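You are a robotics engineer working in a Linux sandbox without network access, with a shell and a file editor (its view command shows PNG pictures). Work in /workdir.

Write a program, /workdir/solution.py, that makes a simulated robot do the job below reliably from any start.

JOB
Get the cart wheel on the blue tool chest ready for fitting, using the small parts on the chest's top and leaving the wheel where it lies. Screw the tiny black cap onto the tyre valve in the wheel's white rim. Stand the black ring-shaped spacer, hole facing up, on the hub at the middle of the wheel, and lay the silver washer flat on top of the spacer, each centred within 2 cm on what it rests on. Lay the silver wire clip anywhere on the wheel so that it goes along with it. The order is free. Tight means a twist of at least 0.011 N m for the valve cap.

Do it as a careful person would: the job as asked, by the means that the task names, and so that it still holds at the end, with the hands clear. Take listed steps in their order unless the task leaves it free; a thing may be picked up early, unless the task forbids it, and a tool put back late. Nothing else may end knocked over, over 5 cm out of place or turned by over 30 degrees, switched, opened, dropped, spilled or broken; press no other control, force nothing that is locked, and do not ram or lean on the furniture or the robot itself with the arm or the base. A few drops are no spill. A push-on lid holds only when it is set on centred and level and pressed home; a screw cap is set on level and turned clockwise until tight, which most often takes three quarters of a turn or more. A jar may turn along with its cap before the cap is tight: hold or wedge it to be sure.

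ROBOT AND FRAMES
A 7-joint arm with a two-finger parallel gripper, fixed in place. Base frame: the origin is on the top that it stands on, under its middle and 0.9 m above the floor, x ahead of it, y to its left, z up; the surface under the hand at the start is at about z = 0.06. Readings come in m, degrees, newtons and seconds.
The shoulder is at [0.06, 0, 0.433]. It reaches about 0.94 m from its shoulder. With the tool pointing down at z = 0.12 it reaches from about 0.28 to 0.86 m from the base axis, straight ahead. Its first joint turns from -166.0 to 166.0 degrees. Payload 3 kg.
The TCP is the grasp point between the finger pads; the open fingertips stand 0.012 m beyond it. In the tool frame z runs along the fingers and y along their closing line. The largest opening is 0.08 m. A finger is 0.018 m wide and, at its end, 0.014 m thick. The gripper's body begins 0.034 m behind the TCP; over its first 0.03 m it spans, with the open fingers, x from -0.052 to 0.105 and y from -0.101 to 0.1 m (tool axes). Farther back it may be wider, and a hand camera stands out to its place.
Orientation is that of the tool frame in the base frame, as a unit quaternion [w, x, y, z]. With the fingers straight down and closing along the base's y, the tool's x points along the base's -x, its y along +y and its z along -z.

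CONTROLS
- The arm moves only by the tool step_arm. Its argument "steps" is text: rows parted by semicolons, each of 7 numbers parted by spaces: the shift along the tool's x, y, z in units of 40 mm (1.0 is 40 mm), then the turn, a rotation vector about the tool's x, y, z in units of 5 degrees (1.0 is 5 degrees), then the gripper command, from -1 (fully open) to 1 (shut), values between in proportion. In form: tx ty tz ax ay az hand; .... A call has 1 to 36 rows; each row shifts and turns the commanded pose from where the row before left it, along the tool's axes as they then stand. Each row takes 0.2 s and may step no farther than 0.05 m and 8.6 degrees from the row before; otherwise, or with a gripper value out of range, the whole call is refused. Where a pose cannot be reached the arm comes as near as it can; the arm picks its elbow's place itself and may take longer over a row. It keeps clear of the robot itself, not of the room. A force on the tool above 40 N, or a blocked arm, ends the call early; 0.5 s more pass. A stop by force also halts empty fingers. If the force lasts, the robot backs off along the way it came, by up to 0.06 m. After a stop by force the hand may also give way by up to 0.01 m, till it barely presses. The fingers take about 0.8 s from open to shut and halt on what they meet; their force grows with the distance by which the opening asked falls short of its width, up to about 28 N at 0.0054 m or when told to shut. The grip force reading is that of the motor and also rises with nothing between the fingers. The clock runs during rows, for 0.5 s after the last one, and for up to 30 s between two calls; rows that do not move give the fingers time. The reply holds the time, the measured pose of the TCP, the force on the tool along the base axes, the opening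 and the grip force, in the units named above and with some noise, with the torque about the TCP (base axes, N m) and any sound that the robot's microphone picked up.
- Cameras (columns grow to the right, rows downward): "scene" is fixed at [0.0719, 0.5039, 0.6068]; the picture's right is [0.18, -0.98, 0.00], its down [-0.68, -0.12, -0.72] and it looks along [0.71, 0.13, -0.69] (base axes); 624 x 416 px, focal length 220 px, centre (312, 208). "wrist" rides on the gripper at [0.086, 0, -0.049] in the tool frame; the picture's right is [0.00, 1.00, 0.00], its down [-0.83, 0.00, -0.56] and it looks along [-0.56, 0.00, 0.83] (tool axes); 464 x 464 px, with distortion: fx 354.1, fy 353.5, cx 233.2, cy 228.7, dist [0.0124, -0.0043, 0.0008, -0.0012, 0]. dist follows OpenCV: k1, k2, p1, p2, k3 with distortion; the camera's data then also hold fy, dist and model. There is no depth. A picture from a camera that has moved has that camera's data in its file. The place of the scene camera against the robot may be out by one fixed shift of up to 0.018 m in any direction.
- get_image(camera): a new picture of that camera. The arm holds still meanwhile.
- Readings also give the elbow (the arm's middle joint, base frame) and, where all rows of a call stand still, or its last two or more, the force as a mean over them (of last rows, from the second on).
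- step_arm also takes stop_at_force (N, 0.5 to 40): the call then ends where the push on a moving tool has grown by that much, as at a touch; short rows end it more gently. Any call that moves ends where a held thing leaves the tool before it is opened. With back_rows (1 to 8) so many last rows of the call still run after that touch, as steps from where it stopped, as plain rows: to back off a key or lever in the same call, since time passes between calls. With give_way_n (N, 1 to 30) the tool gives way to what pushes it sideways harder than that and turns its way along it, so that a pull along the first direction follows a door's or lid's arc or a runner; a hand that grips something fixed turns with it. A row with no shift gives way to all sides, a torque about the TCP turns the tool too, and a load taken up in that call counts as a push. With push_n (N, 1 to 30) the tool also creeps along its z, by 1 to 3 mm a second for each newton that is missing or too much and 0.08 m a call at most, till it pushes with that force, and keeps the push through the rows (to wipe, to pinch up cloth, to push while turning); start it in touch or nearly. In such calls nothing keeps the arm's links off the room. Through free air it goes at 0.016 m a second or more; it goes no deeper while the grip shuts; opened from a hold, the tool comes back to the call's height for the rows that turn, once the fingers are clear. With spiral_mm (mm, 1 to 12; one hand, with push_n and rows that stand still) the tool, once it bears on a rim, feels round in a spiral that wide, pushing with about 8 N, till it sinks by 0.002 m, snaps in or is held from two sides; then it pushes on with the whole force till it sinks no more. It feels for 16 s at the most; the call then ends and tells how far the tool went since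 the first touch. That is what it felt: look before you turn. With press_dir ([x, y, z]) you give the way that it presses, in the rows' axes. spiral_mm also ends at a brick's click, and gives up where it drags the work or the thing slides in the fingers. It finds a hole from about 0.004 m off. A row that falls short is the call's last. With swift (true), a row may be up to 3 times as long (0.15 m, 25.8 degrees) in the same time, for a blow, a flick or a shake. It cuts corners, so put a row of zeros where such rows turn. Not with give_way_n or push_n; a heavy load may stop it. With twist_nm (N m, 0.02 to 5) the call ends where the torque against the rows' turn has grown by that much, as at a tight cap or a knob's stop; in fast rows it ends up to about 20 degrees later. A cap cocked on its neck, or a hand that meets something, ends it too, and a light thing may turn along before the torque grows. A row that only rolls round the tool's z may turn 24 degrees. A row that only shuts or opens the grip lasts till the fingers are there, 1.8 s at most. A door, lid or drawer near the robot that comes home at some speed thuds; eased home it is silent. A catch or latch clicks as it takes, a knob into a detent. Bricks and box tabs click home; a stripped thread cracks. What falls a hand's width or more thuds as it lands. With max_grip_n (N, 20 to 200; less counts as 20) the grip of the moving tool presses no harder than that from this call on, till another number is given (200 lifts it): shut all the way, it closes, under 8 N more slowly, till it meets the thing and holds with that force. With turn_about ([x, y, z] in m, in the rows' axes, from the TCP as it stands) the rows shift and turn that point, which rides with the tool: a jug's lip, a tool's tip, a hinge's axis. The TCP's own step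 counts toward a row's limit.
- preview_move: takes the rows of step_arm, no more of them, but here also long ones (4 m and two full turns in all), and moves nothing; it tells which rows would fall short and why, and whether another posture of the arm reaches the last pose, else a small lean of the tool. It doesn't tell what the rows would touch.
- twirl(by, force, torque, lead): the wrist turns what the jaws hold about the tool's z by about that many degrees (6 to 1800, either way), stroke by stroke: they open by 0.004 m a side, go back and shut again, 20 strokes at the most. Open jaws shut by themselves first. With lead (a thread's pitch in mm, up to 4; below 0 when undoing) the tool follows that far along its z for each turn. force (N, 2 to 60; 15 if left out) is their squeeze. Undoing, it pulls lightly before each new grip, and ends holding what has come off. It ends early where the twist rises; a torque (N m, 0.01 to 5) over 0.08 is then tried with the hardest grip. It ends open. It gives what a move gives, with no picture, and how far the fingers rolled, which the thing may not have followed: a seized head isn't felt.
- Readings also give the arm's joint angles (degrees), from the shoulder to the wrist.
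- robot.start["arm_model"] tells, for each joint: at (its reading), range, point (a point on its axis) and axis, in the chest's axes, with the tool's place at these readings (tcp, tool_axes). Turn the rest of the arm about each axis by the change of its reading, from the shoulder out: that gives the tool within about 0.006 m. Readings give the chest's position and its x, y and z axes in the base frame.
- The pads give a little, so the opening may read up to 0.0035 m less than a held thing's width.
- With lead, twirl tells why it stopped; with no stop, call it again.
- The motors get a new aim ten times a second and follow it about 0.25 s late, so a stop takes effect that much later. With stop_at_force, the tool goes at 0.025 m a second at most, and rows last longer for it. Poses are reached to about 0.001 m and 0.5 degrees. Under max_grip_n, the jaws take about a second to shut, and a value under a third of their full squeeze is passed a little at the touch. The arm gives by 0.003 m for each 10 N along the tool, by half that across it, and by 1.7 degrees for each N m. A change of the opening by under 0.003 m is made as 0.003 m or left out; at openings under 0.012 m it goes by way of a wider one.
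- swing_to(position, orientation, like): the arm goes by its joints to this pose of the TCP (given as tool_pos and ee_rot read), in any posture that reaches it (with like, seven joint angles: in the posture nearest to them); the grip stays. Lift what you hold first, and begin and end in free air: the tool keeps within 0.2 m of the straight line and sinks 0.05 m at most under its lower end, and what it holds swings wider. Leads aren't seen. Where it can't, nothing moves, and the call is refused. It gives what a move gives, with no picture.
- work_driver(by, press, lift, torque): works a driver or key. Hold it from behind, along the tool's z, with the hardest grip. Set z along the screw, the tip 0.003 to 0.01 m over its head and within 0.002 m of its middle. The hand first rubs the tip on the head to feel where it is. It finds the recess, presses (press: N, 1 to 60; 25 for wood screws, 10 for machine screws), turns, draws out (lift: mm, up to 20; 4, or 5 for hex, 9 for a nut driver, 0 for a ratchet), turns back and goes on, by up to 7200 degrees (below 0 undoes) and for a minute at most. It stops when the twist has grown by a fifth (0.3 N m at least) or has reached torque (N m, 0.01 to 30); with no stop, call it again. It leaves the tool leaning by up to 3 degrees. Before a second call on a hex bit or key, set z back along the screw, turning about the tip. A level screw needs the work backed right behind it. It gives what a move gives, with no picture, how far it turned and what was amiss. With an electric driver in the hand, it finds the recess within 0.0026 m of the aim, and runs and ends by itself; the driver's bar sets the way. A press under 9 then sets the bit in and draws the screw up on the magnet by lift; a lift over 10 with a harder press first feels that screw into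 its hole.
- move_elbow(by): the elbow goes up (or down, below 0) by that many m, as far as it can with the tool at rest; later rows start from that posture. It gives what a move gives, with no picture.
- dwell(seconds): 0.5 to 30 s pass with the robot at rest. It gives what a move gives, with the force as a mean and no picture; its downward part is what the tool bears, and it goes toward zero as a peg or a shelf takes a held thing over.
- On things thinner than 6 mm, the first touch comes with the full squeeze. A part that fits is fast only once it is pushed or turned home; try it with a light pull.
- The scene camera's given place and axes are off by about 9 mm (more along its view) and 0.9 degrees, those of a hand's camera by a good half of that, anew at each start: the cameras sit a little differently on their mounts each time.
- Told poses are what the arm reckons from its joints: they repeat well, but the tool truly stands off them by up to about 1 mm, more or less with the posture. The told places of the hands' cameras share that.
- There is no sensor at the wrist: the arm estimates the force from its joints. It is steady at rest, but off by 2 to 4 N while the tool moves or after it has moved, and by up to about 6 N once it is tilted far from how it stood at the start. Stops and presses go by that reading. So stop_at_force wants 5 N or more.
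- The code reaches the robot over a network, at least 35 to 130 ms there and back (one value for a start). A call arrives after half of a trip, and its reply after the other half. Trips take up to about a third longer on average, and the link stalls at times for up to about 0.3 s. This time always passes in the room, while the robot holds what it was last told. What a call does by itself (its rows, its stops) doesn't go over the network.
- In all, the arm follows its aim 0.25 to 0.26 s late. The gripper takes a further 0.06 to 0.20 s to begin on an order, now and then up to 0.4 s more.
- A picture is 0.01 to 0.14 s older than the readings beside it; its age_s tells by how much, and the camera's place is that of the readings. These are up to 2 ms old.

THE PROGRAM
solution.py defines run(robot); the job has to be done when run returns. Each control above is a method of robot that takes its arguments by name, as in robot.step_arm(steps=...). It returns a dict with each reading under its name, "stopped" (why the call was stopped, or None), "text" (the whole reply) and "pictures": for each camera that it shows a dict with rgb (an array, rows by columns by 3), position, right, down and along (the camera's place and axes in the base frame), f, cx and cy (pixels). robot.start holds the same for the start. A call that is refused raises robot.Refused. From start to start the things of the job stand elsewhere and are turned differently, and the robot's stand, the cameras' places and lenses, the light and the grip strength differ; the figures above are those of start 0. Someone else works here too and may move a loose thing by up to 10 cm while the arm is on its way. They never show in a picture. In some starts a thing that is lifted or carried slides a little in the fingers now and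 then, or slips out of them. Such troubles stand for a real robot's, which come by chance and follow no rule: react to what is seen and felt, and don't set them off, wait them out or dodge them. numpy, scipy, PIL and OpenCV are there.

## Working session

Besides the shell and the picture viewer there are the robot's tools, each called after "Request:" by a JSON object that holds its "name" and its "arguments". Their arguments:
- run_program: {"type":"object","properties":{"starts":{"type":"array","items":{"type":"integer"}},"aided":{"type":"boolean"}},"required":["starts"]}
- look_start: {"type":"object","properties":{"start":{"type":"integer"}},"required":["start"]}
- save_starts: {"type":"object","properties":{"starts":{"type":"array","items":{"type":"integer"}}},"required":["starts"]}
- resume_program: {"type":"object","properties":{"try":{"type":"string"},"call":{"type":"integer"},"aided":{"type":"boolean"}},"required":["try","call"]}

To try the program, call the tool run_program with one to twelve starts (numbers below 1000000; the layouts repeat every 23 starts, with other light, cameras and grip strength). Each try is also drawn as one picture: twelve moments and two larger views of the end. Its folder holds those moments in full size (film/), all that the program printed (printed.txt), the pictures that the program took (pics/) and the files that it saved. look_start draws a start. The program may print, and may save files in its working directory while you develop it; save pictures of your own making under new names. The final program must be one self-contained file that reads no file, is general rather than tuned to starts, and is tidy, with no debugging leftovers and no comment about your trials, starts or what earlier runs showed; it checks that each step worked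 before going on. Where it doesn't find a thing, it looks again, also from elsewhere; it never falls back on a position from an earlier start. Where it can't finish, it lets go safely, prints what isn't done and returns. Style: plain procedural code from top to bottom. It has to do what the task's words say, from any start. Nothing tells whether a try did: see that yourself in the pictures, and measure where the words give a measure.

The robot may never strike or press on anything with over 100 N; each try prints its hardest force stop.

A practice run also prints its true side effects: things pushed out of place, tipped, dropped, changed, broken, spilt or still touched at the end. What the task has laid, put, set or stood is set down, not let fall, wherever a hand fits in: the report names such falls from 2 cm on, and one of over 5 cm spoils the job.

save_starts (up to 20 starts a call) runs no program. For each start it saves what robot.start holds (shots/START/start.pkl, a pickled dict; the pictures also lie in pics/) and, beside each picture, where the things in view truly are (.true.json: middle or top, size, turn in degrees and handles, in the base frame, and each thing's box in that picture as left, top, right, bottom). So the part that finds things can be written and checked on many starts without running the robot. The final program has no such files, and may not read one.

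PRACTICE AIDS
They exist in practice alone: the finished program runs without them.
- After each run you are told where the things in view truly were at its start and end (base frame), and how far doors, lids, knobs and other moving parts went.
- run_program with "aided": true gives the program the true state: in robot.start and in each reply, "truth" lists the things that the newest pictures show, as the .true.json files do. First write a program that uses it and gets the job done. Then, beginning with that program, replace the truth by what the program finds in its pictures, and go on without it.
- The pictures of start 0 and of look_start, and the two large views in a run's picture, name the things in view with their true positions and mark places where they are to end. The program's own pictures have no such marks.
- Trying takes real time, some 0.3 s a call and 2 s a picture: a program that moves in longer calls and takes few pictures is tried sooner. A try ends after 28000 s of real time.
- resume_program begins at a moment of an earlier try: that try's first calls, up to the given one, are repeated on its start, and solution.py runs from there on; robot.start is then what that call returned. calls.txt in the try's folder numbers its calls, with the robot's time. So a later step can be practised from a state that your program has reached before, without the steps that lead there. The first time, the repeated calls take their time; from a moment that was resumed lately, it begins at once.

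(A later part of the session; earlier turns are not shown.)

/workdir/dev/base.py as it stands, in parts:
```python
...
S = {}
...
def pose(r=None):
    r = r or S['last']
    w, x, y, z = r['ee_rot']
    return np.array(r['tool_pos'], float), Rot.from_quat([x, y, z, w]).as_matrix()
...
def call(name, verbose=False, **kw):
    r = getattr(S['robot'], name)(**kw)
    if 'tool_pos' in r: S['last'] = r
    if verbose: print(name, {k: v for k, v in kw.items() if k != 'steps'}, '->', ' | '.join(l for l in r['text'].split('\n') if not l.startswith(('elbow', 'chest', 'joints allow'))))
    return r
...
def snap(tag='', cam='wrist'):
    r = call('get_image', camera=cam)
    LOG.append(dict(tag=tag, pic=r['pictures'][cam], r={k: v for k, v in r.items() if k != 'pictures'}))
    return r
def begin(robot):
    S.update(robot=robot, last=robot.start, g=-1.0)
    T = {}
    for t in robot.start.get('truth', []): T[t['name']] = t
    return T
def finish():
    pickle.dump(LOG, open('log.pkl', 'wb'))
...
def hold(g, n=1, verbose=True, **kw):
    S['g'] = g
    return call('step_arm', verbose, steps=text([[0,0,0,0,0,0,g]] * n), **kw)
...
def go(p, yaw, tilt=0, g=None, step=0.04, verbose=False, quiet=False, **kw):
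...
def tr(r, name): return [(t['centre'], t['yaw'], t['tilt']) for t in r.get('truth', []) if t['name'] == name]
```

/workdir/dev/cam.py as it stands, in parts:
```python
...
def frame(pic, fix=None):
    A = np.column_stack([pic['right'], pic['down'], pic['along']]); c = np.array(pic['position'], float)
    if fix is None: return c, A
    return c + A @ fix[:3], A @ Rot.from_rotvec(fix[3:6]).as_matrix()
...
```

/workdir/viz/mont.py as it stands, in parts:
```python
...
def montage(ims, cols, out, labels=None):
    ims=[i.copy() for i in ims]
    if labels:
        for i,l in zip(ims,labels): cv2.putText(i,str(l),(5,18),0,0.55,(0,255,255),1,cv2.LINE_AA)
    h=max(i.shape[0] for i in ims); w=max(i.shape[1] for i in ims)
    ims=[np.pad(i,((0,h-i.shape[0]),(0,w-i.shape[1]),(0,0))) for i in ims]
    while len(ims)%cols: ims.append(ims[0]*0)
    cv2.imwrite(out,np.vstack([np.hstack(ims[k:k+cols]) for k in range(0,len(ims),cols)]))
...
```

View /workdir/viz/m.png

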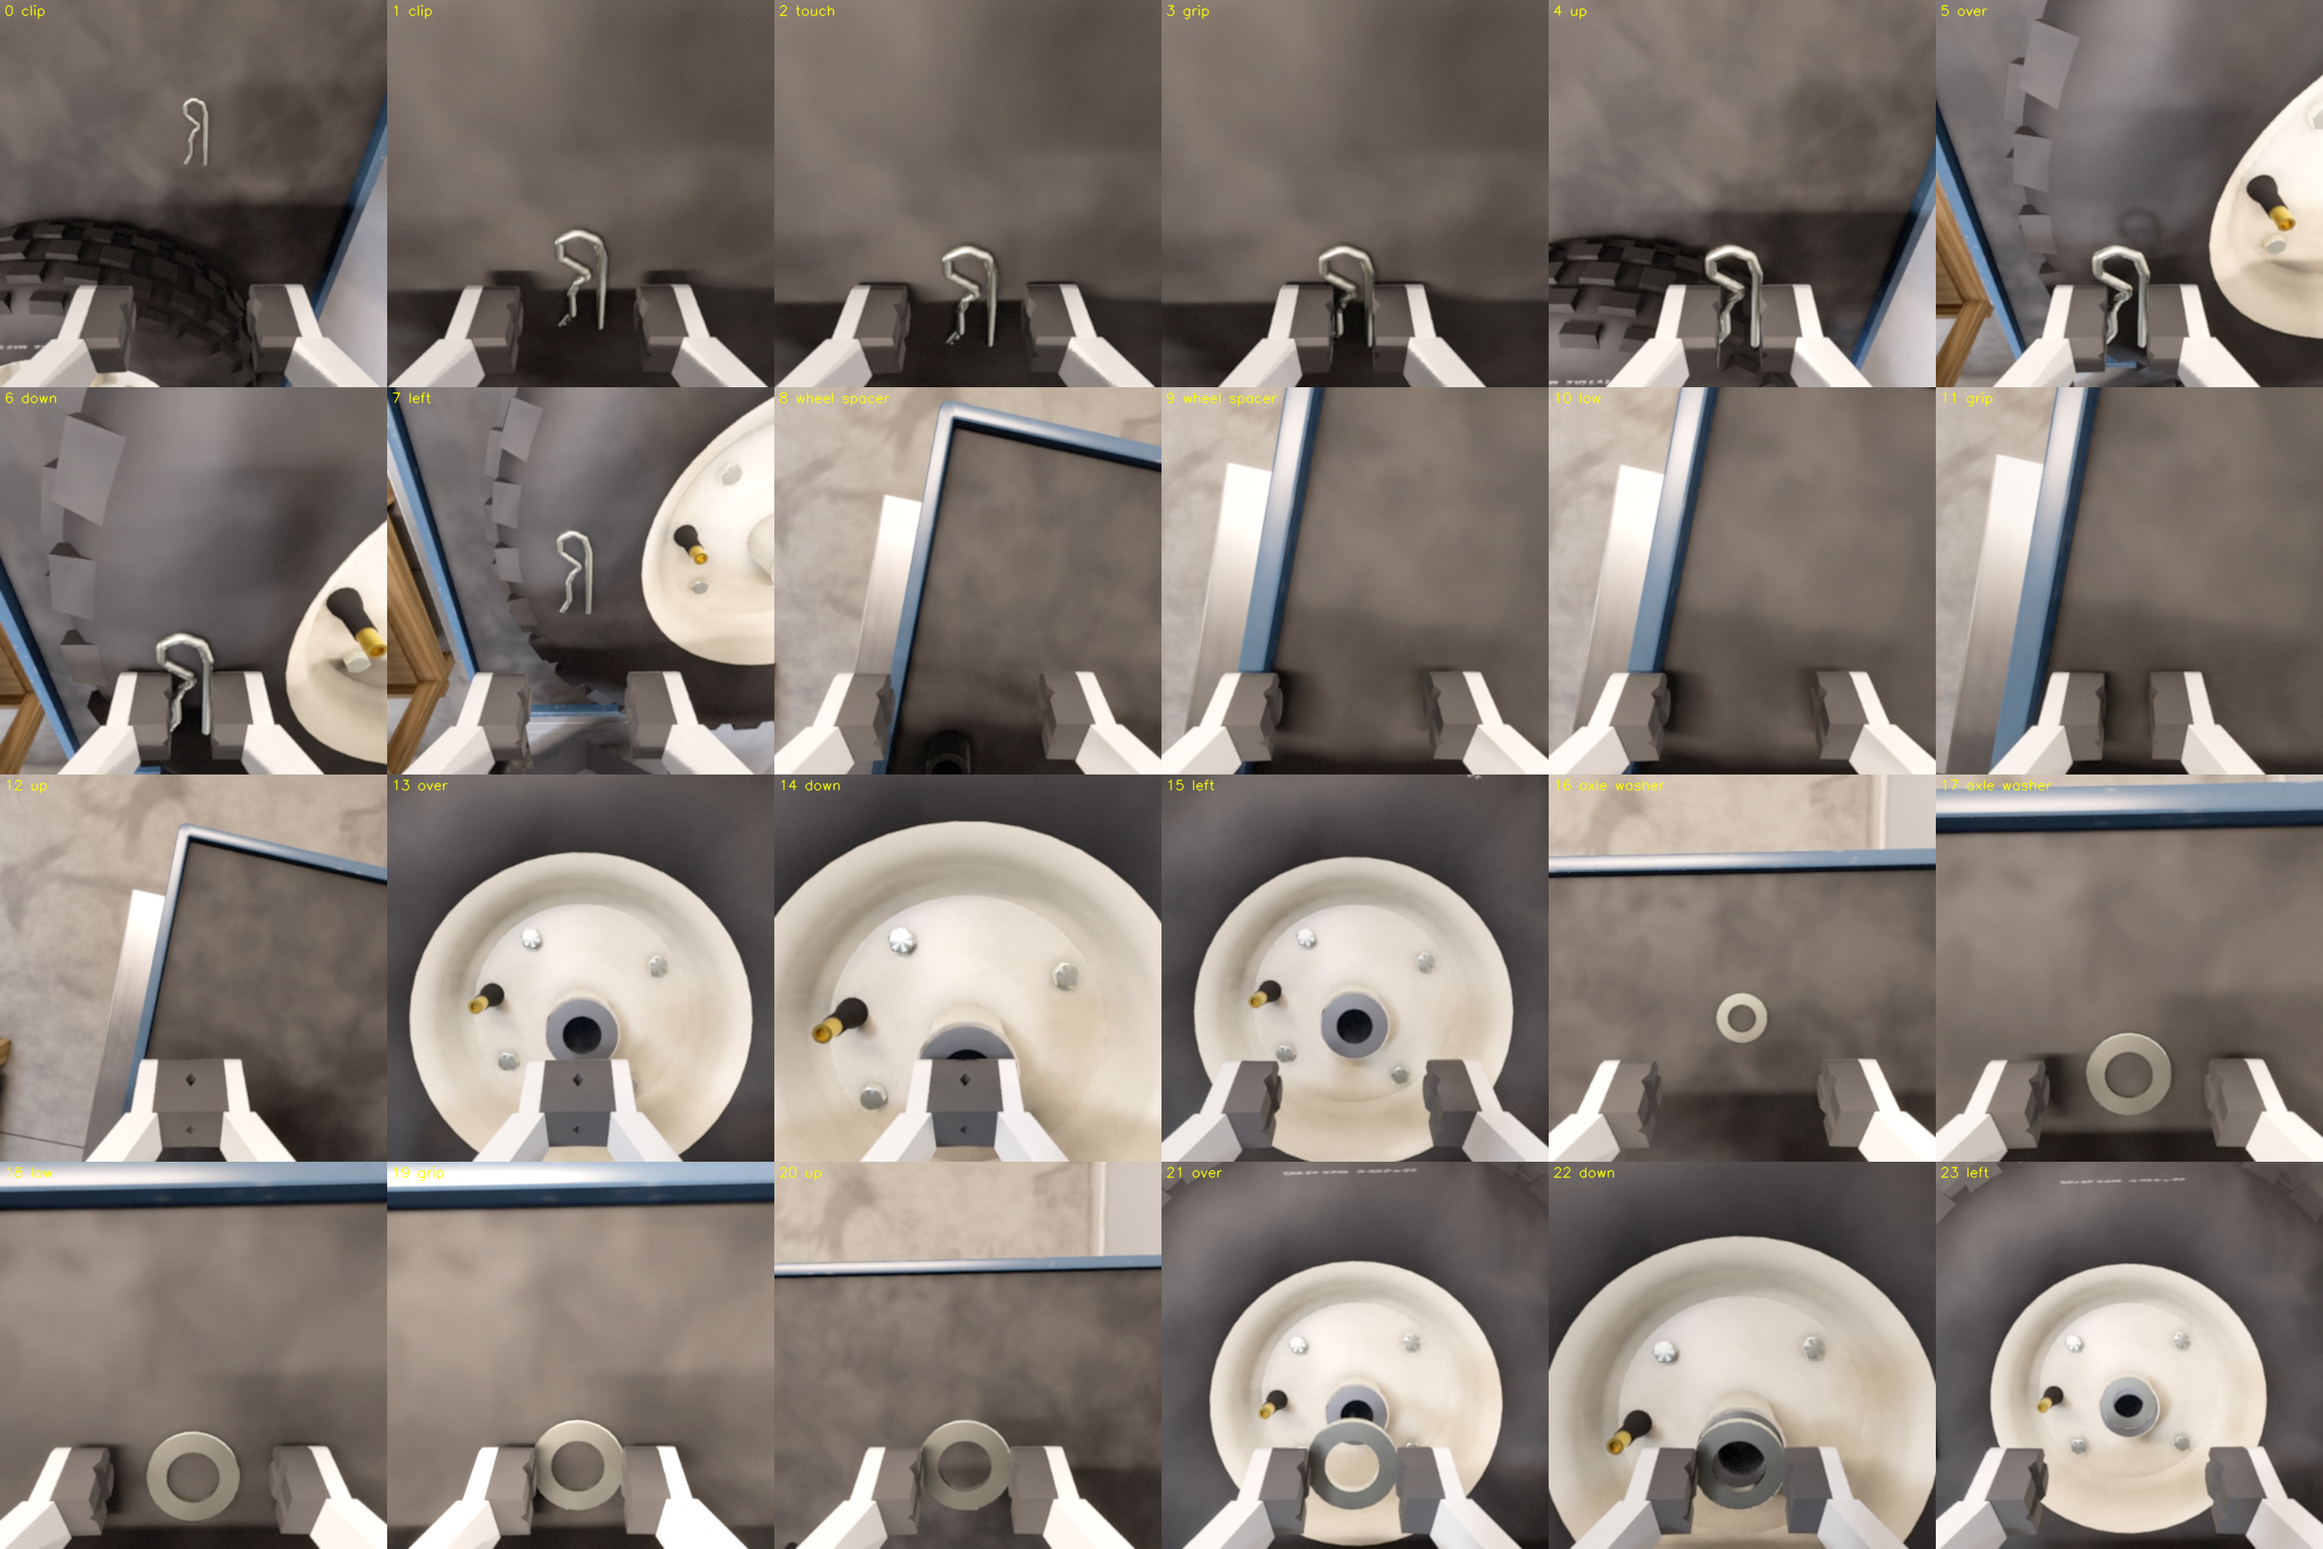

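```bash
cd /workdir
cat > dev/e8.py <<'E'
def run(robot):
    T = begin(robot); S['g'] = 1
    v = np.array([0.5014, -0.1673, 0.1515]) + np.array(OFF) / 1000
    go(v, -14); go(v, -14)
    r = go(v - [0, 0, 0.008], -14, step=0.001, stop_at_force=5); print(pose()[0], tr(snap(), 'valve cap'))
    r = hold(1, 10, push_n=PUSH, spiral_mm=SP); print(pose()[0], tr(snap(), 'valve cap'))
    call('dwell', True, seconds=0.5)
    finish()
E
(cat dev/base.py dev/e8.py; echo "OFF=[1.5,-1.5,0];PUSH=8;SP=4") > solution.py
```

```text
(no output)
```

Request:
{"name": "resume_program", "arguments": {"try": "runs/005_start13", "call": 21, "aided": true}}

```text
start 13: the program ran to its end; ended at 30 s after 7 calls; force stops 0; side effects: valve cap is still touched; picture: runs/011_start13/film.png
truly, at the start (base frame, m): cart wheel middle [0.451, -0.155, 0.103], turned -14.0 degrees; wheel spacer middle [0.723, -0.031, 0.071], turned 98.0 degrees; axle washer middle [0.753, -0.085, 0.061], turned -125.0 degrees; axle clip middle [0.736, -0.213, 0.061], turned 90.0 degrees; valve cap middle [0.71, 0.04, 0.066], turned 90.0 degrees; top tool chest drawer middle [0.6, -0.01, -0.03], slid to 0.0 (shut 0.0, open 0.375)
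truly, at the end (base frame, m): cart wheel middle [0.451, -0.155, 0.103], turned -14.0 degrees; wheel spacer middle [0.723, -0.031, 0.071], turned 98.0 degrees; axle washer middle [0.753, -0.085, 0.061], turned -125.0 degrees; valve cap middle [0.502, -0.167, 0.134], turned 87.0 degrees; top tool chest drawer middle [0.6, -0.01, -0.03], slid to 0.0 (shut 0.0, open 0.375); second tool chest drawer middle [0.6, -0.01, -0.126], slid to 0.0 (shut 0.0, open 0.375); third tool chest drawer middle [0.6, -0.01, -0.223], slid to 0.0 (shut 0.0, open 0.375)
truly, parts that move: top tool chest drawer slides from 0 (shut) to 375 (open) mm: 0 at the start, 0 to 0 on the way, 0 at the end; second tool chest drawer slides from 0 (shut) to 375 (open) mm: 0 at the start, 0 to 0 on the way, 0 at the end; third tool chest drawer slides from 0 (shut) to 375 (open) mm: 0 at the start, 0 to 0 on the way, 0 at the end
go err mm [-0.4 -0.2 -0.4] deg [-0.2 -0.3 -0.4] J [2.9, 22.7, -20.0, 140.5, 23.8, 19.2, -24.7] t 19.4 w 0.0094 
go err mm [-0.4 -0.1 -0.4] deg [-0.  -0.3 -0.4] J [2.9, 22.7, -20.0, 140.5, 23.8, 19.2, -24.7] t 20.2 w 0.0094 
STOPPED stopped in row 5: the force on the tool changed by as much as was asked; the commanded pose now lies on the row's line, as far along as the tool got
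go err mm [-0.3 -0.4  6.2] deg [-0.2 -0.3 -0.4] J [2.8, 23.0, -19.8, 140.4, 24.0, 19.1, -24.8] t 21.9 w 0.0094 
[ 0.5026 -0.1692  0.1497] [([0.503, -0.169, 0.139], 76.0, 1)]
step_arm {'push_n': 8, 'spiral_mm': 4} -> time_s: 29.0 | tool_pos: [0.5025, -0.1676, 0.1431] | ee_rot: [0.001, 0.122, 0.993, 0.0] | ft_force: [-0.1, -1.3, 2.0] | mean force: [-0.21, -0.63, 7.62] | torque: [0.08, 0.14, 0.14] | gripper_width: 0.0094 | grip_force: 19.7 | joint angles: [2.2, 23.9, -18.9, 140.2, 24.6, 18.5, -24.6] | the tool went since the first touch: [-0.0007, 0.0019, -0.0062] | stopped in row 10: it sank and bears again, or is held from two sides; the commanded pose is now the measured one
[ 0.5025 -0.1676  0.1431] [([0.502, -0.167, 0.134], 87.0, 0)]
dwell {'seconds': 0.5} -> time_s: 30.2 | tool_pos: [0.5025, -0.1676, 0.1431] | ee_rot: [0.001, 0.121, 0.993, 0.0] | ft_force: [-0.3, -0.6, 1.7] | mean force: [-0.22, -0.7, 1.78] | torque: [0.08, 0.16, 0.15] | gripper_width: 0.0094 | grip_force: 19.4 | joint angles: [2.2, 23.9, -18.9, 140.2, 24.6, 18.5, -24.7]
```

```bash
cd /workdir; (cat dev/base.py dev/e8.py; echo "OFF=[-2,2,0];PUSH=5;SP=4") > solution.py
```

```text
(no output)
```

Request:
{"name": "resume_program", "arguments": {"try": "runs/005_start13", "call": 21, "aided": true}}

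```text
start 13: the program ran to its end; ended at 30 s after 7 calls; force stops 0; side effects: valve cap is still touched; picture: runs/012_start13/film.png
truly, at the start (base frame, m): cart wheel middle [0.451, -0.155, 0.103], turned -14.0 degrees; wheel spacer middle [0.723, -0.031, 0.071], turned 98.0 degrees; axle washer middle [0.753, -0.085, 0.061], turned -125.0 degrees; axle clip middle [0.736, -0.213, 0.061], turned 90.0 degrees; valve cap middle [0.71, 0.04, 0.066], turned 90.0 degrees; top tool chest drawer middle [0.6, -0.01, -0.03], slid to 0.0 (shut 0.0, open 0.375)
truly, at the end (base frame, m): cart wheel middle [0.451, -0.155, 0.103], turned -14.0 degrees; wheel spacer middle [0.723, -0.031, 0.071], turned 98.0 degrees; axle washer middle [0.753, -0.085, 0.061], turned -125.0 degrees; valve cap middle [0.502, -0.167, 0.134], turned 80.0 degrees; top tool chest drawer middle [0.6, -0.01, -0.03], slid to 0.0 (shut 0.0, open 0.375); second tool chest drawer middle [0.6, -0.01, -0.126], slid to 0.0 (shut 0.0, open 0.375); third tool chest drawer middle [0.6, -0.01, -0.223], slid to 0.0 (shut 0.0, open 0.375)
truly, parts that move: top tool chest drawer slides from 0 (shut) to 375 (open) mm: 0 at the start, 0 to 0 on the way, 0 at the end; second tool chest drawer slides from 0 (shut) to 375 (open) mm: 0 at the start, 0 to 0 on the way, 0 at the end; third tool chest drawer slides from 0 (shut) to 375 (open) mm: 0 at the start, 0 to 0 on the way, 0 at the end
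go err mm [-0.9  0.2 -0.1] deg [-0.  -0.3 -0.4] J [3.3, 22.1, -20.0, 141.5, 23.8, 18.8, -24.4] t 19.4 w 0.0094 
go err mm [-0.7  0.1  0. ] deg [-0.  -0.3 -0.4] J [3.4, 22.2, -20.1, 141.5, 23.8, 18.8, -24.4] t 20.2 w 0.0094 
STOPPED stopped in row 5: the force on the tool changed by as much as was asked; the commanded pose now lies on the row's line, as far along as the tool got
go err mm [-0.5 -0.3  6.1] deg [-0.  -0.3 -0.4] J [3.1, 22.5, -19.8, 141.3, 24.0, 18.6, -24.6] t 21.9 w 0.0094 
[ 0.4989 -0.1656  0.1496] [([0.499, -0.165, 0.139], 76.0, 0)]
step_arm {'push_n': 5, 'spiral_mm': 4} -> time_s: 28.7 | tool_pos: [0.5014, -0.1675, 0.1443] | ee_rot: [-0.001, 0.119, 0.993, 0.002] | ft_force: [0.1, 0.2, 0.7] | mean force: [-1.3, -1.14, 5.0] | torque: [0.04, 0.08, 0.17] | gripper_width: 0.0094 | grip_force: 19.6 | joint angles: [2.1, 23.6, -19.0, 140.3, 24.4, 18.9, -24.9] | the tool went since the first touch: [0.0022, -0.002, -0.0051] | stopped in row 10: it sank and bears again, or is held from two sides; the commanded pose is now the measured one
[ 0.5014 -0.1675  0.1443] [([0.502, -0.167, 0.134], 78.0, 0)]
dwell {'seconds': 0.5} -> time_s: 29.9 | tool_pos: [0.5013, -0.1675, 0.1443] | ee_rot: [-0.001, 0.119, 0.993, 0.002] | ft_force: [0.0, 0.3, 0.3] | mean force: [0.04, -0.7, -0.15] | torque: [0.06, 0.1, 0.17] | gripper_width: 0.0094 | grip_force: 19.4 | joint angles: [2.2, 23.6, -19.0, 140.3, 24.4, 18.9, -24.8]
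```

```bash
cd /workdir
cat > dev/p1_core.py <<'E'
"""Get the cart wheel ready for fitting: valve cap, wire clip, spacer and washer.

Lengths are in metres and angles in degrees, in the base frame. The tool's attitude is a
pair (yaw, tilt): yaw is the heading that the hand camera looks toward, and tilt leans the
fingers toward that heading. The dict `s` holds all that is known during a run.
"""
import cv2
import numpy as np
from scipy.ndimage import gaussian_filter1d, map_coordinates
from scipy.optimize import least_squares
from scipy.spatial.transform import Rotation

# The robot.
SHOULDER = np.array([0.06, 0.0, 0.433])
ARM_LENGTH = 0.7194                     # shoulder to wrist centre, stretched
WRIST_BACK, WRIST_ASIDE = 0.207, 0.088  # wrist centre, from the TCP
TIP = 0.0125                            # fingertips beyond the TCP
CAMERA_AT = np.array([0.086, 0.0, -0.049])
CAMERA_ALONG = np.array([-0.562, 0.0, 0.827])
CAMERA_LEAN = 34.0
NOMINAL_TOP = 0.06

# The things; heights are above the chest's top.
TYRE_R, TYRE_H, CREST_R = 0.165, 0.085, 0.115
RIM_R, RIM_H = 0.0823, 0.0732
HUB_R, HUB_H, BORE_R = 0.0163, 0.082, 0.0087
VALVE_OFFSET, VALVE_H, VALVE_R, BRASS_H = 0.052, 0.0725, 0.0037, 0.008
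DISH_H = 0.045
UP = np.array([0.0, 0.0, 1.0])


class Failed(Exception):
    """A step could not be carried out."""


# ---------------------------------------------------------------- moving

def heading(angle):
    return np.array([np.cos(np.radians(angle)), np.sin(np.radians(angle)), 0.0])


def bearing(vector):
    return np.degrees(np.arctan2(vector[1], vector[0]))


def azimuth(point):
    return bearing(np.asarray(point)[:2] - SHOULDER[:2])


def gap(a, b):
    """Level distance between two points."""
    return float(np.linalg.norm(np.asarray(a)[:2] - np.asarray(b)[:2]))


def at_height(point, z):
    return np.array([point[0], point[1], z])


def attitude(yaw, tilt=0.0):
    return Rotation.from_euler('ZY', [yaw, 180.0 - tilt], degrees=True).as_matrix()


def tool_pose(s):
    w, x, y, z = s['reading']['ee_rot']
    return np.array(s['reading']['tool_pos']), Rotation.from_quat([x, y, z, w]).as_matrix()


def tool_angles(s):
    """The present yaw and tilt, the yaw unwrapped the way that the last joint is wound."""
    pos, axes = tool_pose(s)
    wound = azimuth(pos) - s['reading']['joint angles'][6]
    yaw = wound + (bearing(axes[:, 1]) - 90.0 - wound + 180.0) % 360.0 - 180.0
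    return yaw, np.degrees(np.arctan2(axes[:, 2] @ heading(yaw), -axes[2, 2]))


def command(s, name, **arguments):
    s['reading'] = getattr(s['robot'], name)(**arguments)
    return s['reading']


def send_rows(s, rows, **options):
    hand = np.clip(1.0 - s['opening'] / 0.04, -1.0, 1.0)
    steps = '; '.join(' '.join('%.5f' % v for v in [*row, hand]) for row in rows)
    return command(s, 'step_arm', steps=steps, **options)


def move(s, pos, yaw, tilt=0.0, step=0.04, **options):
    """Go in a straight line. Returns why the move was stopped, or None."""
    start, axes = s['aim'] or tool_pose(s)
    yaw0, tilt0 = tool_angles(s)
    count = int(np.ceil(max(1.0, np.linalg.norm(pos - start) / step,
                            np.hypot(yaw - yaw0, tilt - tilt0) / 7.5)))
    rows = []
    for part in np.arange(1, count + 1) / count:
        after = attitude(yaw0 + (yaw - yaw0) * part, tilt0 + (tilt - tilt0) * part)
        turn = Rotation.from_matrix(axes.T @ after).as_rotvec(degrees=True)
        rows.append([*(axes.T @ (pos - start) / count / 0.04), *(turn / 5.0)])
        axes = after
    for first in range(0, count, 36):
        stopped = send_rows(s, rows[first:first + 36], **options)['stopped']
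        if stopped:
            s['aim'] = None
            return stopped
    # The rows add up on the commanded pose, which is tracked and kept near the measured one.
    reached, reached_axes = tool_pose(s)
    lag = Rotation.from_matrix(axes.T @ reached_axes).as_rotvec()
    s['aim'] = (pos + 0.3 * (reached - pos), axes @ Rotation.from_rotvec(0.3 * lag).as_matrix())
    return None


def set_opening(s, opening, **options):
    """Open or shut the fingers on the spot and return their measured opening."""
    s['opening'] = opening
    return send_rows(s, [[0.0] * 6], **options)['gripper_width']


def reach_left(pos, axes):
    """How much farther the arm could stretch with the tool in this pose."""
    back = pos - WRIST_BACK * axes[..., 2] - SHOULDER
    along = np.sum(back * axes[..., 2], axis=-1)
    across = np.sqrt(np.sum(back * back, axis=-1) - along ** 2)
    return ARM_LENGTH - np.hypot(along, across - WRIST_ASIDE)


def camera_on(point, yaw, tilt, distance):
    """The TCP's place that puts a point in the middle of the hand camera's picture."""
    return point - attitude(yaw, tilt) @ (CAMERA_AT + distance * CAMERA_ALONG)


# ---------------------------------------------------------------- cameras

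def make_view(picture, mount=np.zeros(6)):
    rgb = picture['rgb'].astype(np.float32)
    lens = np.array([[picture['f'], 0.0, picture['cx']],
                     [0.0, picture.get('fy', picture['f']), picture['cy']], [0.0, 0.0, 1.0]])
    view = {'rgb': rgb, 'grey': rgb.mean(axis=2), 'lens': lens,
            'dist': np.array(picture.get('dist', np.zeros(5)), float),
            'told_origin': np.array(picture['position'], float),
            'told_axes': np.column_stack([picture[k] for k in ('right', 'down', 'along')])}
    return remount(view, mount)


def remount(view, mount):
    """The view with the camera's mounting error (a shift and a turn) applied."""
    return dict(view, origin=view['told_origin'] + view['told_axes'] @ mount[:3],
                axes=view['told_axes'] @ Rotation.from_rotvec(mount[3:]).as_matrix())


def look(s):
    """A picture from the hand camera; view['free'] masks out the fingers."""
    view = make_view(s['robot'].get_image(camera='wrist')['pictures']['wrist'], s['mount'])
    view['free'] = np.ones(view['grey'].shape, np.uint8)
    pos, axes = tool_pose(s)
    half = s['reading']['gripper_width'] / 2
    for side in (-1, 1):
        for near, far in (((0.014, -0.001, 0.017), (-0.011, -0.001, 0.017)),
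                          ((-0.010, 0.004, 0.018), (-0.034, 0.012, 0.042))):
            corners = [(x, side * (half + y), z) for z, *ys in (near, far) for y in ys
                       for x in (-0.012, 0.012)]
            outline = project(view, pos + np.array(corners) @ axes.T).round().astype(np.int32)
            cv2.fillConvexPoly(view['free'], cv2.convexHull(outline), 0)
    return view


def project(view, points):
    local = (np.asarray(points) - view['origin']) @ view['axes']
    depth = np.maximum(local[..., 2], 1e-4)
    x, y = np.clip(local[..., 0] / depth, -2, 2), np.clip(local[..., 1] / depth, -2, 2)
    k1, k2, p1, p2, k3 = view['dist']
    r2 = x * x + y * y
    gain = 1 + r2 * (k1 + r2 * (k2 + r2 * k3))
    bent = np.stack([x * gain + 2 * p1 * x * y + p2 * (r2 + 2 * x * x),
                     y * gain + 2 * p2 * x * y + p1 * (r2 + 2 * y * y)], axis=-1)
    pixels = bent * np.diag(view['lens'])[:2] + view['lens'][:2, 2]
    return np.where((local[..., 2:] > 0.01) & (r2[..., None] < 3.5), pixels, -1000.0)


def on_level(view, pixels, z):
    """Where the rays through these pixels meet the level plane at height z."""
    flat = cv2.undistortPoints(np.asarray(pixels, float).reshape(-1, 1, 2), view['lens'], view['dist'])
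    rays = np.column_stack([flat.reshape(-1, 2), np.ones(len(flat))]) @ view['axes'].T
    return view['origin'] + rays * ((z - view['origin'][2]) / rays[:, 2])[:, None]


def sample(image, pixels):
    return map_coordinates(image, [pixels[..., 1], pixels[..., 0]], order=1, mode='nearest')


def visible(view, pixels, border=2):
    size = np.array(view['grey'].shape[::-1])
    inside = np.all((pixels >= border) & (pixels <= size - 1 - border), axis=-1)
    if 'free' in view:
        index = np.clip(pixels.round().astype(int), 0, size - 1)
        inside &= view['free'][index[..., 1], index[..., 0]] > 0
    return inside


def level_grid(centre, half, cell):
    ticks = np.arange(-half, half + cell / 2, cell)
    x, y = np.meshgrid(centre[0] + ticks, centre[1] + ticks)
    return np.stack([x, y, np.full_like(x, centre[2])], axis=-1)


def from_above(view, image, grid):
    """The image laid onto a grid of points, and which of them the view shows."""
    pixels = project(view, grid).astype(np.float32)
    return cv2.remap(image, pixels, None, cv2.INTER_LINEAR), visible(view, pixels)


def ring(centre, radius, count):
    angle = np.arange(count) * 2 * np.pi / count
    return centre + radius * np.column_stack([np.cos(angle), np.sin(angle), np.zeros(count)])


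def circle_edge(view, centre, radius, sign, span, count=72):
    """Pixels of the edge found within `span` pixels of a level circle's image.

    sign is 1 where the picture gets brighter outward and -1 where it gets darker.
    """
    guess = project(view, ring(centre, radius, count))
    normal = (np.roll(guess, -1, axis=0) - np.roll(guess, 1, axis=0))[:, ::-1] * [1, -1]
    normal /= np.linalg.norm(normal, axis=1, keepdims=True) + 1e-9
    normal *= np.sign(np.sum((guess - guess.mean(axis=0)) * normal))
    offsets = np.arange(-span - 2, span + 2.1, 0.25)
    profile = sample(view['grey'], guess[:, None] + offsets[:, None] * normal[:, None])
    slope = 4 * sign * gaussian_filter1d(profile, 3, axis=1, order=1, mode='nearest')[:, 8:-8]
    best = np.clip(slope.argmax(axis=1), 1, slope.shape[1] - 2)
    before, peak, after = (slope[np.arange(count), best + k] for k in (-1, 0, 1))
    fine = 0.125 * (after - before) / np.maximum(2 * peak - before - after, 1e-6)
    found = guess + (offsets[8:-8][best] + np.clip(fine, -0.25, 0.25))[:, None] * normal
    good = (peak >= np.maximum(before, after)) & (peak > max(1.5, 0.25 * np.median(peak)))
    return found[good & visible(view, found) & visible(view, guess)]


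def fit_circle(view, centre, radius, sign, spans, count=72):
    """The centre of a level circle of known size, and the share of its edge that fits."""
    share = 0.0
    for span in spans:
        edge = circle_edge(view, centre, radius, sign, span, count)
        if len(edge) < count / 4:
            return centre, 0.0
        points = on_level(view, edge, centre[2])[:, :2]
        fit = least_squares(lambda c: np.linalg.norm(points - c, axis=1) - radius, centre[:2],
                            loss='cauchy', f_scale=0.0002 * span, x_scale=0.001)
        centre = at_height(fit.x, centre[2])
        share = np.sum(np.abs(fit.fun) < 0.0004 * span) / count
    return centre, share

E
cat > dev/p2_wheel.py <<'E'

# ---------------------------------------------------------------- the wheel

def rim_candidates(view, top):
    """Places within reach where a white disc lies in a black ring: (contrast, centre), best first."""
    cell = 0.004
    grid = level_grid([0.2, 0.0, top + RIM_H + 0.005], 0.8, cell)
    image, seen = from_above(view, np.log(view['grey'] + 8), grid)
    image = np.where(seen, cv2.GaussianBlur(image, (0, 0), 1.2), np.nan)
    contrasts = []
    for angle in range(0, 360, 22):
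        shifted = [np.roll(image, -np.round(r / cell * heading(angle)[1::-1]).astype(int), (0, 1))
                   for r in (0.035, 0.066, 0.100, 0.125)]
        contrasts.append((shifted[0] + shifted[1]) / 2 - np.maximum(shifted[2], shifted[3]))
    contrasts = np.sort(np.nan_to_num(contrasts, nan=0.0), axis=0)
    score = cv2.GaussianBlur(contrasts[2:9].mean(axis=0), (0, 0), 1.0)
    distance = np.linalg.norm(grid[..., :2] - SHOULDER[:2], axis=-1)
    peaks = (score == cv2.dilate(score, np.ones((31, 31), np.uint8))) & (score > 0.25)
    peaks &= (distance > 0.25) & (distance < 0.75)
    found = [(float(c), at_height(p, top + RIM_H)) for c, p in zip(score[peaks], grid[peaks])]
    return sorted(found, key=lambda item: -item[0])

E
cat > viz/ta.py <<'E'
exec(open('dev/p1_core.py').read()); exec(open('dev/p2_wheel.py').read())
import pickle, json, glob, time
for k in sorted(int(f.split('/')[1]) for f in glob.glob('shots/*/start.pkl')):
    d=pickle.load(open(f'shots/{k}/start.pkl','rb'))
    th={t['name']:t for c in ('scene','wrist') for t in json.load(open(f'shots/{k}/pics/000_{c}.true.json'))['things']}
    w=th['cart wheel']['centre']; t=time.time()
    print(k,[[(round(c,2),round(gap(p,w)*1000)) for c,p in rim_candidates(make_view(d['pictures'][cam]),0.06)[:3]] for cam in ('scene','wrist')],round(time.time()-t,2))
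E
python3 viz/ta.py
```

```text
0 [[(1.36, 21), (0.32, 332)], [(1.17, 13)]] 0.16
1 [[(0.32, 55), (0.3, 288)], []] 0.16
2 [[(1.26, 27), (0.48, 529)], [(1.16, 10)]] 0.13
3 [[(1.39, 2), (0.64, 292)], [(0.76, 8)]] 0.13
4 [[(1.05, 21), (0.52, 385), (0.44, 285)], []] 0.17
5 [[(1.28, 27)], []] 0.15
6 [[(1.05, 14), (0.25, 833)], []] 0.15
7 [[(1.47, 24)], [(1.2, 12)]] 0.14
8 [[(1.4, 4)], []] 0.12
9 [[(1.17, 27), (0.42, 367)], []] 0.13
10 [[(1.3, 5)], [(0.27, 30)]] 0.12
11 [[(1.19, 12), (0.43, 756), (0.26, 667)], [(1.01, 3), (0.37, 281)]] 0.13
12 [[(1.16, 22)], [(0.97, 10)]] 0.13
13 [[(1.34, 26), (0.31, 381)], []] 0.13
14 [[(1.05, 25), (0.39, 735), (0.35, 765)], [(0.47, 7)]] 0.14
15 [[(1.24, 34), (0.26, 416)], []] 0.13
16 [[(1.32, 11)], [(1.13, 12)]] 0.12
17 [[(1.13, 30), (0.29, 419)], []] 0.12
18 [[(1.43, 17)], [(0.26, 16)]] 0.13
19 [[(1.32, 9)], []] 0.12
20 [[(1.26, 12), (0.41, 222)], [(0.3, 15)]] 0.12
21 [[(0.82, 7), (0.26, 447)], []] 0.13
22 [[(1.34, 6)], []] 0.12
```

```bash
cd /workdir; cat > viz/tb.py <<'E'
exec(open('dev/p1_core.py').read()); exec(open('dev/p2_wheel.py').read())
import pickle, json, glob, time, sys
sys.path.insert(0,'viz'); from mont import montage
L=pickle.load(open('runs/004_start13/log.pkl','rb')); fix=np.load('viz/fix13.npy')
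ims=[]
for i in (7,13,8):
    v=make_view(L[i]['pic'],fix)
    c={7:[.92,.1,.072],13:[.92,-.29,.072],8:[.74,.11,.072]}[i]
    g=level_grid(c,0.06,0.00025); im,ok=from_above(v,v['rgb'],g)
    im=((im[:,:,::-1]/255)**.6*255).astype(np.uint8).copy()
    for k in range(0,481,40): cv2.line(im,(k,0),(k,8),(0,255,0),1); cv2.line(im,(0,k),(8,k),(0,255,0),1)
    ims.append(im)
for k in (12,1,18):
    d=pickle.load(open(f'shots/{k}/start.pkl','rb')); v=make_view(d['pictures']['scene'])
    g=level_grid([.55,.2 if k==12 else 0,.072],0.6,0.0025); im,ok=from_above(v,v['rgb'],g)
    b=np.log((im[...,2]+10)/(im[...,0]+10))
    ims.append(cv2.cvtColor(np.clip(128+b*200,0,255).astype(np.uint8),cv2.COLOR_GRAY2BGR))
montage(ims,3,'viz/m.png')
E
python3 viz/tb.py
```

```text
(no output)
```

View /workdir/viz/m.png

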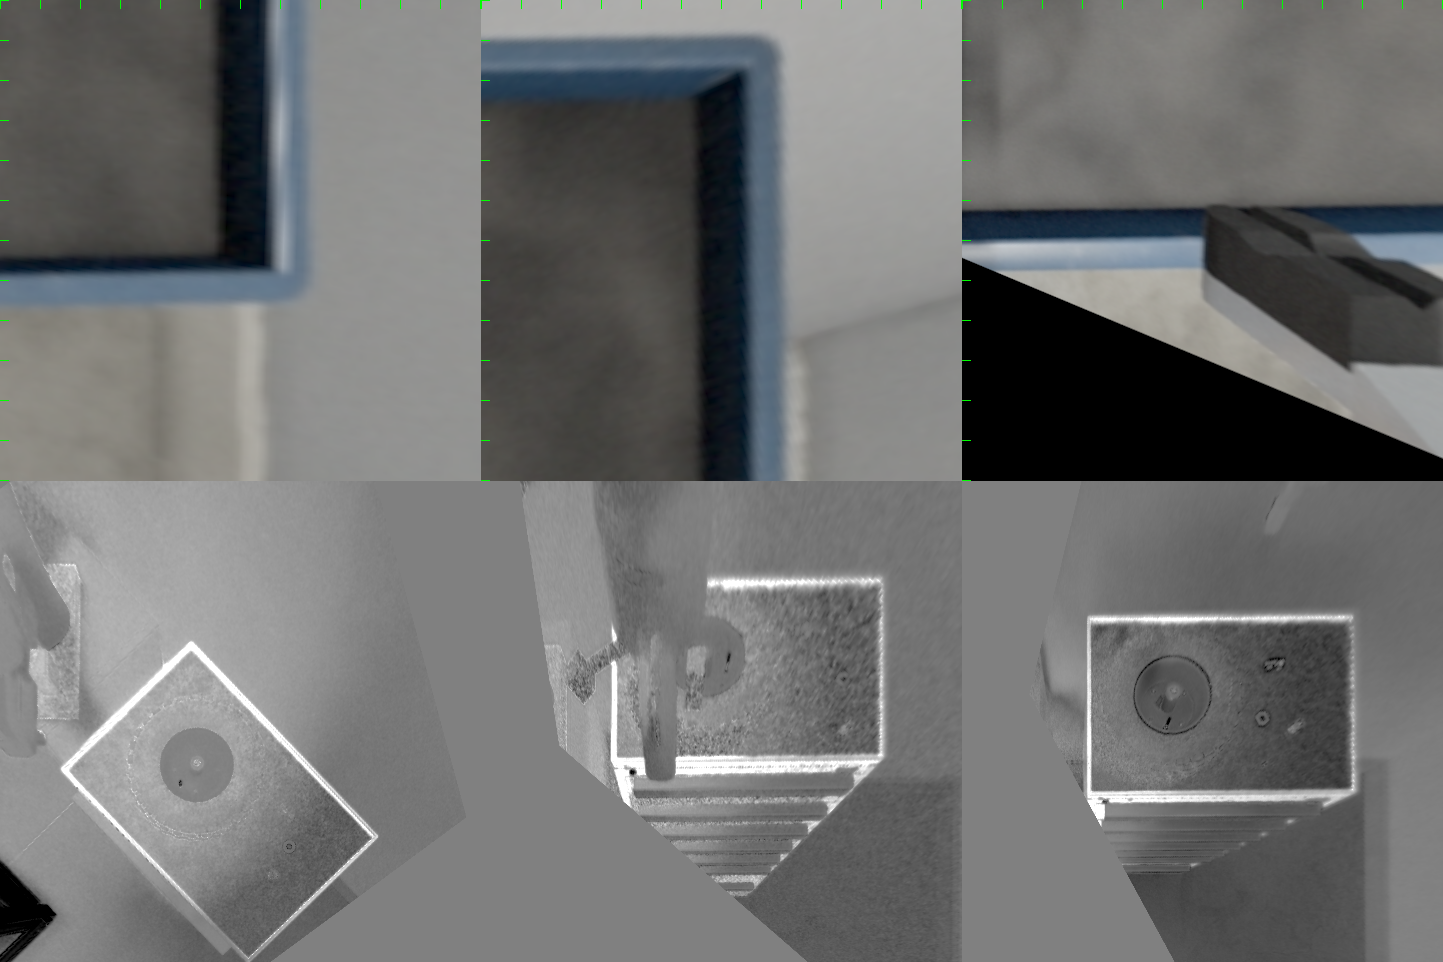

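```bash
cd /workdir; python3 - <<'E'
s=open('dev/p1_core.py').read()
s=s.replace("DISH_H = 0.045\n","DISH_H = 0.045\nMAT_HALF, LIP_W, LIP_H = np.array([0.332, 0.221]), 0.008, 0.010\n")
open('dev/p1_core.py','w').write(s)
E
cat >> dev/p2_wheel.py <<'E'

def fit_rim(view, guess):
    """The rim's centre in a view that shows most of it, or None."""
    near = [c for _, c in rim_candidates(view, guess[2] - RIM_H) if gap(c, guess) < 0.2]
    if not near:
        return None
    centre, share = fit_circle(view, near[0], RIM_R, -1, (24, 12, 6), 96)
    return centre if share > 0.5 else None


def find_wheel(s):
    """Bring the hand camera over the wheel and return the rim's centre and that view."""
    views = [make_view(picture) for picture in s['robot'].start['pictures'].values()]
    s['scene'] = make_view(s['robot'].start['pictures']['scene'])
    post = at_height(tool_pose(s)[0], 0.42)
    tried = []
    for turn in (0, -60, 60, 120, 180, None):
        found = [item for view in views for item in rim_candidates(view, NOMINAL_TOP)]
        found = [item for item in found if all(gap(item[1], place) > 0.08 for place in tried)]
        for contrast, place in sorted(found, key=lambda item: -item[0])[:2]:
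            if contrast < 0.7 and turn is not None:
                break
            tried.append(place)
            for _ in range(2):
                yaw = azimuth(place)
                travel(s, camera_on(place, yaw, -25, 0.27), yaw, -25)
                view = look(s)
                centre = fit_rim(view, place)
                if centre is None:
                    break
                if gap(centre, place) < 0.06:
                    return centre, view
                place = centre
        if turn is not None:
            travel(s, post, azimuth(post) + turn, 5)
            s['scene'] = make_view(s['robot'].get_image(camera='scene')['pictures']['scene'])
            views += [s['scene'], look(s)]
    raise Failed('the wheel was not found')


def adjust_mount(views, centre):
    """Solve for the camera's mounting error and the rim's centre from several views of the wheel."""
    unknown = np.r_[np.zeros(6), centre]
    circles = ((RIM_R, 0.0, -1, 120), (BORE_R, HUB_H - RIM_H, 1, 36))
    for span in (30, 12, 5, 3):
        edges = [(view, radius, rise, circle_edge(remount(view, unknown[:6]), unknown[6:] + rise * UP,
                                                  radius, sign, span, count))
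                 for view in views for radius, rise, sign, count in circles[:1 if span > 12 else 2]]

        def misfit(u):
            return np.concatenate([u[:6] * [0.05, 0.05, 0.05, 0.02, 0.02, 0.02]] + [
                np.linalg.norm(on_level(remount(view, u[:6]), edge, u[8] + rise)[:, :2] - u[6:8], axis=1) - radius
                for view, radius, rise, edge in edges if len(edge)])
        fit = least_squares(misfit, unknown, loss='cauchy', f_scale=0.0001 * span, x_scale=0.001)
        unknown = fit.x
    return unknown[:6], unknown[6:], np.sum(np.abs(fit.fun) < 0.0007) / (156 * len(views))


def valve_bearing(views, wheel):
    """The direction from the hub to the valve's black stem, and how clearly it stands out."""
    angles = np.arange(0, 360, 0.25)
    contrasts = []
    for view in views:
        feet = ring(wheel, VALVE_OFFSET, len(angles))
        aside = np.cross(feet - view['origin'], UP)
        aside /= np.linalg.norm(aside, axis=1, keepdims=True)
        stem = feet[:, None] + np.array([0.056, 0.058, 0.060, 0.062])[:, None] * UP
        levels = []
        for offset in (-0.0060, -0.0028, 0.0, 0.0028, 0.0060):
            pixels = project(view, stem + offset * aside[:, None])
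            level = np.log(sample(view['grey'], pixels) + 15).mean(axis=1)
            levels.append(np.where(visible(view, pixels).all(axis=1), level, np.nan))
        contrast = np.minimum(levels[0], levels[4]) - np.max(levels[1:4], axis=0)
        contrasts.append(np.nan_to_num(contrast).clip(0))
    score = gaussian_filter1d(np.mean(contrasts, axis=0), 4, mode='wrap')
    return angles[score.argmax()], score.max()


def measure_wheel(s):
    """Find the wheel and its valve, and calibrate the hand camera on it."""
    for _ in range(3):
        centre, view = find_wheel(s)
        views = []
        for turn, tilt, distance in ((0, -34, 0.22), (-60, 0, 0.19), (0, 0, 0.18), (90, 0, 0.19),
                                     (180, 0, 0.18), (180, -15, 0.25)):
            yaw = azimuth(centre) + turn
            travel(s, camera_on(centre, yaw, tilt, distance), yaw, tilt)
            views.append(look(s))
        mount, centre, share = adjust_mount(views, centre)
        wheel = centre - RIM_H * UP
        angle, contrast = valve_bearing([remount(view, mount) for view in views], wheel)
        if share > 0.6 and contrast > 0.3:
            s.update(mount=mount, wheel=wheel, top=wheel[2], valve_angle=angle)
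            print('CAL', mount, wheel, share, angle, contrast)  # DEBUG
            return [remount(view, mount) for view in views]
    raise Failed('the wheel could not be measured')


# ---------------------------------------------------------------- the chest

def blue_ridges(view, grid, cell):
    """How much bluer than its surroundings each point of the grid is."""
    blue = np.log((view['rgb'][..., 2] + 12) / (view['rgb'][..., 0] + 12))
    image, seen = from_above(view, cv2.GaussianBlur(blue, (0, 0), 0.8), grid)
    size = 2 * int(0.02 / cell) + 1
    ridge = cv2.morphologyEx(image, cv2.MORPH_TOPHAT, np.ones((size, size), np.uint8))
    return np.clip(ridge - 0.08, 0.0, 0.3) * seen, seen


def lip_points(chest, count=160):
    """Points along the middle of the chest's lip; chest is (x, y, heading)."""
    along = np.linspace(-1, 1, count // 4)
    one = np.ones_like(along)
    square = np.vstack([np.c_[along, one], np.c_[along, -one], np.c_[one, along], np.c_[-one, along]])
    axes = np.array([heading(chest[2]), heading(chest[2] + 90)])[:, :2]
    return chest[:2] + square * (MAT_HALF + LIP_W / 2) @ axes


def on_chest(chest, points):
    """Points in the chest's own axes."""
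    axes = np.array([heading(chest[2]), heading(chest[2] + 90)])[:, :2]
    return (np.asarray(points)[..., :2] - chest[:2]) @ axes.T


def inside_lip(chest, points):
    """How far inside the lip the points lie."""
    return np.min(MAT_HALF - np.abs(on_chest(chest, points)), axis=-1)


def fit_chest(s, views, guess=None):
    """Fit the rectangle of the blue lip around the wheel; returns (x, y, heading) and its support."""
    cell, half = (0.005 if guess is None else 0.002), 0.75
    grid = level_grid(s['wheel'] + 0.7 * LIP_H * UP, half, cell)
    maps = [blue_ridges(view, grid, cell) for view in views]
    ridge = sum(m[0] for m in maps) / np.maximum(sum(m[1].astype(np.float32) for m in maps), 1)
    if guess is None:
        stages = [(0.012, (0.27, 0.15), 0.01, 90, 3), (0.006, (0.02, 0.02), 0.004, 3, 1)]
        guess = np.r_[s['wheel'][:2], 0.0]
    else:
        stages = [(0.006, (0.048, 0.048), 0.006, 4, 1), (0.003, (0.006, 0.006), 0.001, 1, 0.2)]
    for blur, spans, step, swing, swing_step in stages:
        smooth = cv2.GaussianBlur(ridge, (0, 0), blur / cell)
        shifts = np.stack(np.meshgrid(*[np.arange(-d, d + step / 2, step) for d in spans]), -1).reshape(-1, 2)
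        options = []
        for angle in guess[2] + np.arange(-swing, swing + swing_step / 2, swing_step):
            centres = guess[:2] + shifts @ np.array([heading(angle), heading(angle + 90)])[:, :2]
            points = centres[:, None] + lip_points(np.array([0.0, 0.0, angle]))
            support = sample(smooth, (points - grid[0, 0, :2]) / cell).mean(axis=1)
            options.append((support.max(), np.r_[centres[support.argmax()], angle]))
        support, guess = max(options, key=lambda option: option[0])
    if on_chest(guess, s['wheel'])[0] > 0:
        guess[2] += 180.0
    return guess, support

E
cat > dev/dbg.py <<'E'

import pickle
np.set_printoptions(precision=4, suppress=True, linewidth=160)
LOG = []
_look = look
def look(s, tag=None):
    import sys
    r = s['robot'].get_image(camera='wrist')
    class One:
        def get_image(self, camera): return r
    view = _look(dict(s, robot=One()))
    for t in r.get('truth', []): s.setdefault('truth', {})[t['name']] = t
    LOG.append(dict(tag=tag or sys._getframe(1).f_code.co_name, pic=r['pictures']['wrist'], truth=r.get('truth', []),
                    reading={k: v for k, v in s['reading'].items() if k not in ('pictures', 'truth')},
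                    state={k: (v.copy() if hasattr(v, 'copy') else v) for k, v in s.items() if k in ('mount', 'wheel', 'top', 'chest', 'valve_angle', 'parts')}))
    return view
E
cat > dev/c1.py <<'E'
def travel(s, pos, yaw, tilt=0.0):
    r = move(s, pos, yaw, tilt)
    if r: print('STOP', r); raise Failed(r)
def run(robot):
    s = {'robot': robot, 'reading': robot.start, 'aim': None, 'opening': 0.08, 'mount': np.zeros(6), 'top': NOMINAL_TOP}
    for t in robot.start['truth']: s.setdefault('truth', {})[t['name']] = t
    try:
        views = measure_wheel(s)
        s['chest'], sup = fit_chest(s, [s['scene']] + views); print('chest', s['chest'], sup)
        c = s['chest']; views = []
        for a, b in ((0.08, -0.1), (0.08, 0.1), (0.22, 0.1), (0.22, -0.1)):
            p = at_height(c[:2] + a * heading(c[2])[:2] + b * heading(c[2] + 90)[:2], s['top'])
            yaw = azimuth(p); q = camera_on(p, yaw, -5, 0.30)
            travel(s, q, yaw, -5); views.append(look(s, 'survey'))
        s['chest'], sup = fit_chest(s, views, c); print('chest', s['chest'], sup)
        for name in ('valve cap', 'axle clip', 'wheel spacer', 'axle washer'):
            if name not in s['truth']: print('no', name); continue
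            p = np.array(s['truth'][name]['centre']); yaw = azimuth(p) + 180
            s['opening'] = 0.045
            for tilt in range(0, -40, -4):
                if reach_left(p + 0.13 * UP, attitude(yaw, tilt)) > 0.004 and reach_left(p + 0.01 * UP, attitude(yaw, tilt)) > 0.004: break
            for h in (0.12, 0.045):
                travel(s, p + h * UP, yaw, tilt); look(s, name)
                if gap(s['truth'][name]['centre'], p) > 0.01: print('MOVED', name, h, s['reading']['time_s']); break
            travel(s, p + 0.13 * UP, yaw, tilt)
        print(robot.preview_move(steps='0 0 1 0 0 0 0; 0 0 -20 0 0 0 0'), robot.preview_move(steps='0 0 1 0 0 0 0'))
    finally:
        pickle.dump(LOG, open('log.pkl', 'wb'))
E
cat dev/p1_core.py dev/p2_wheel.py dev/dbg.py dev/c1.py > solution.py
```

```text
(no output)
```

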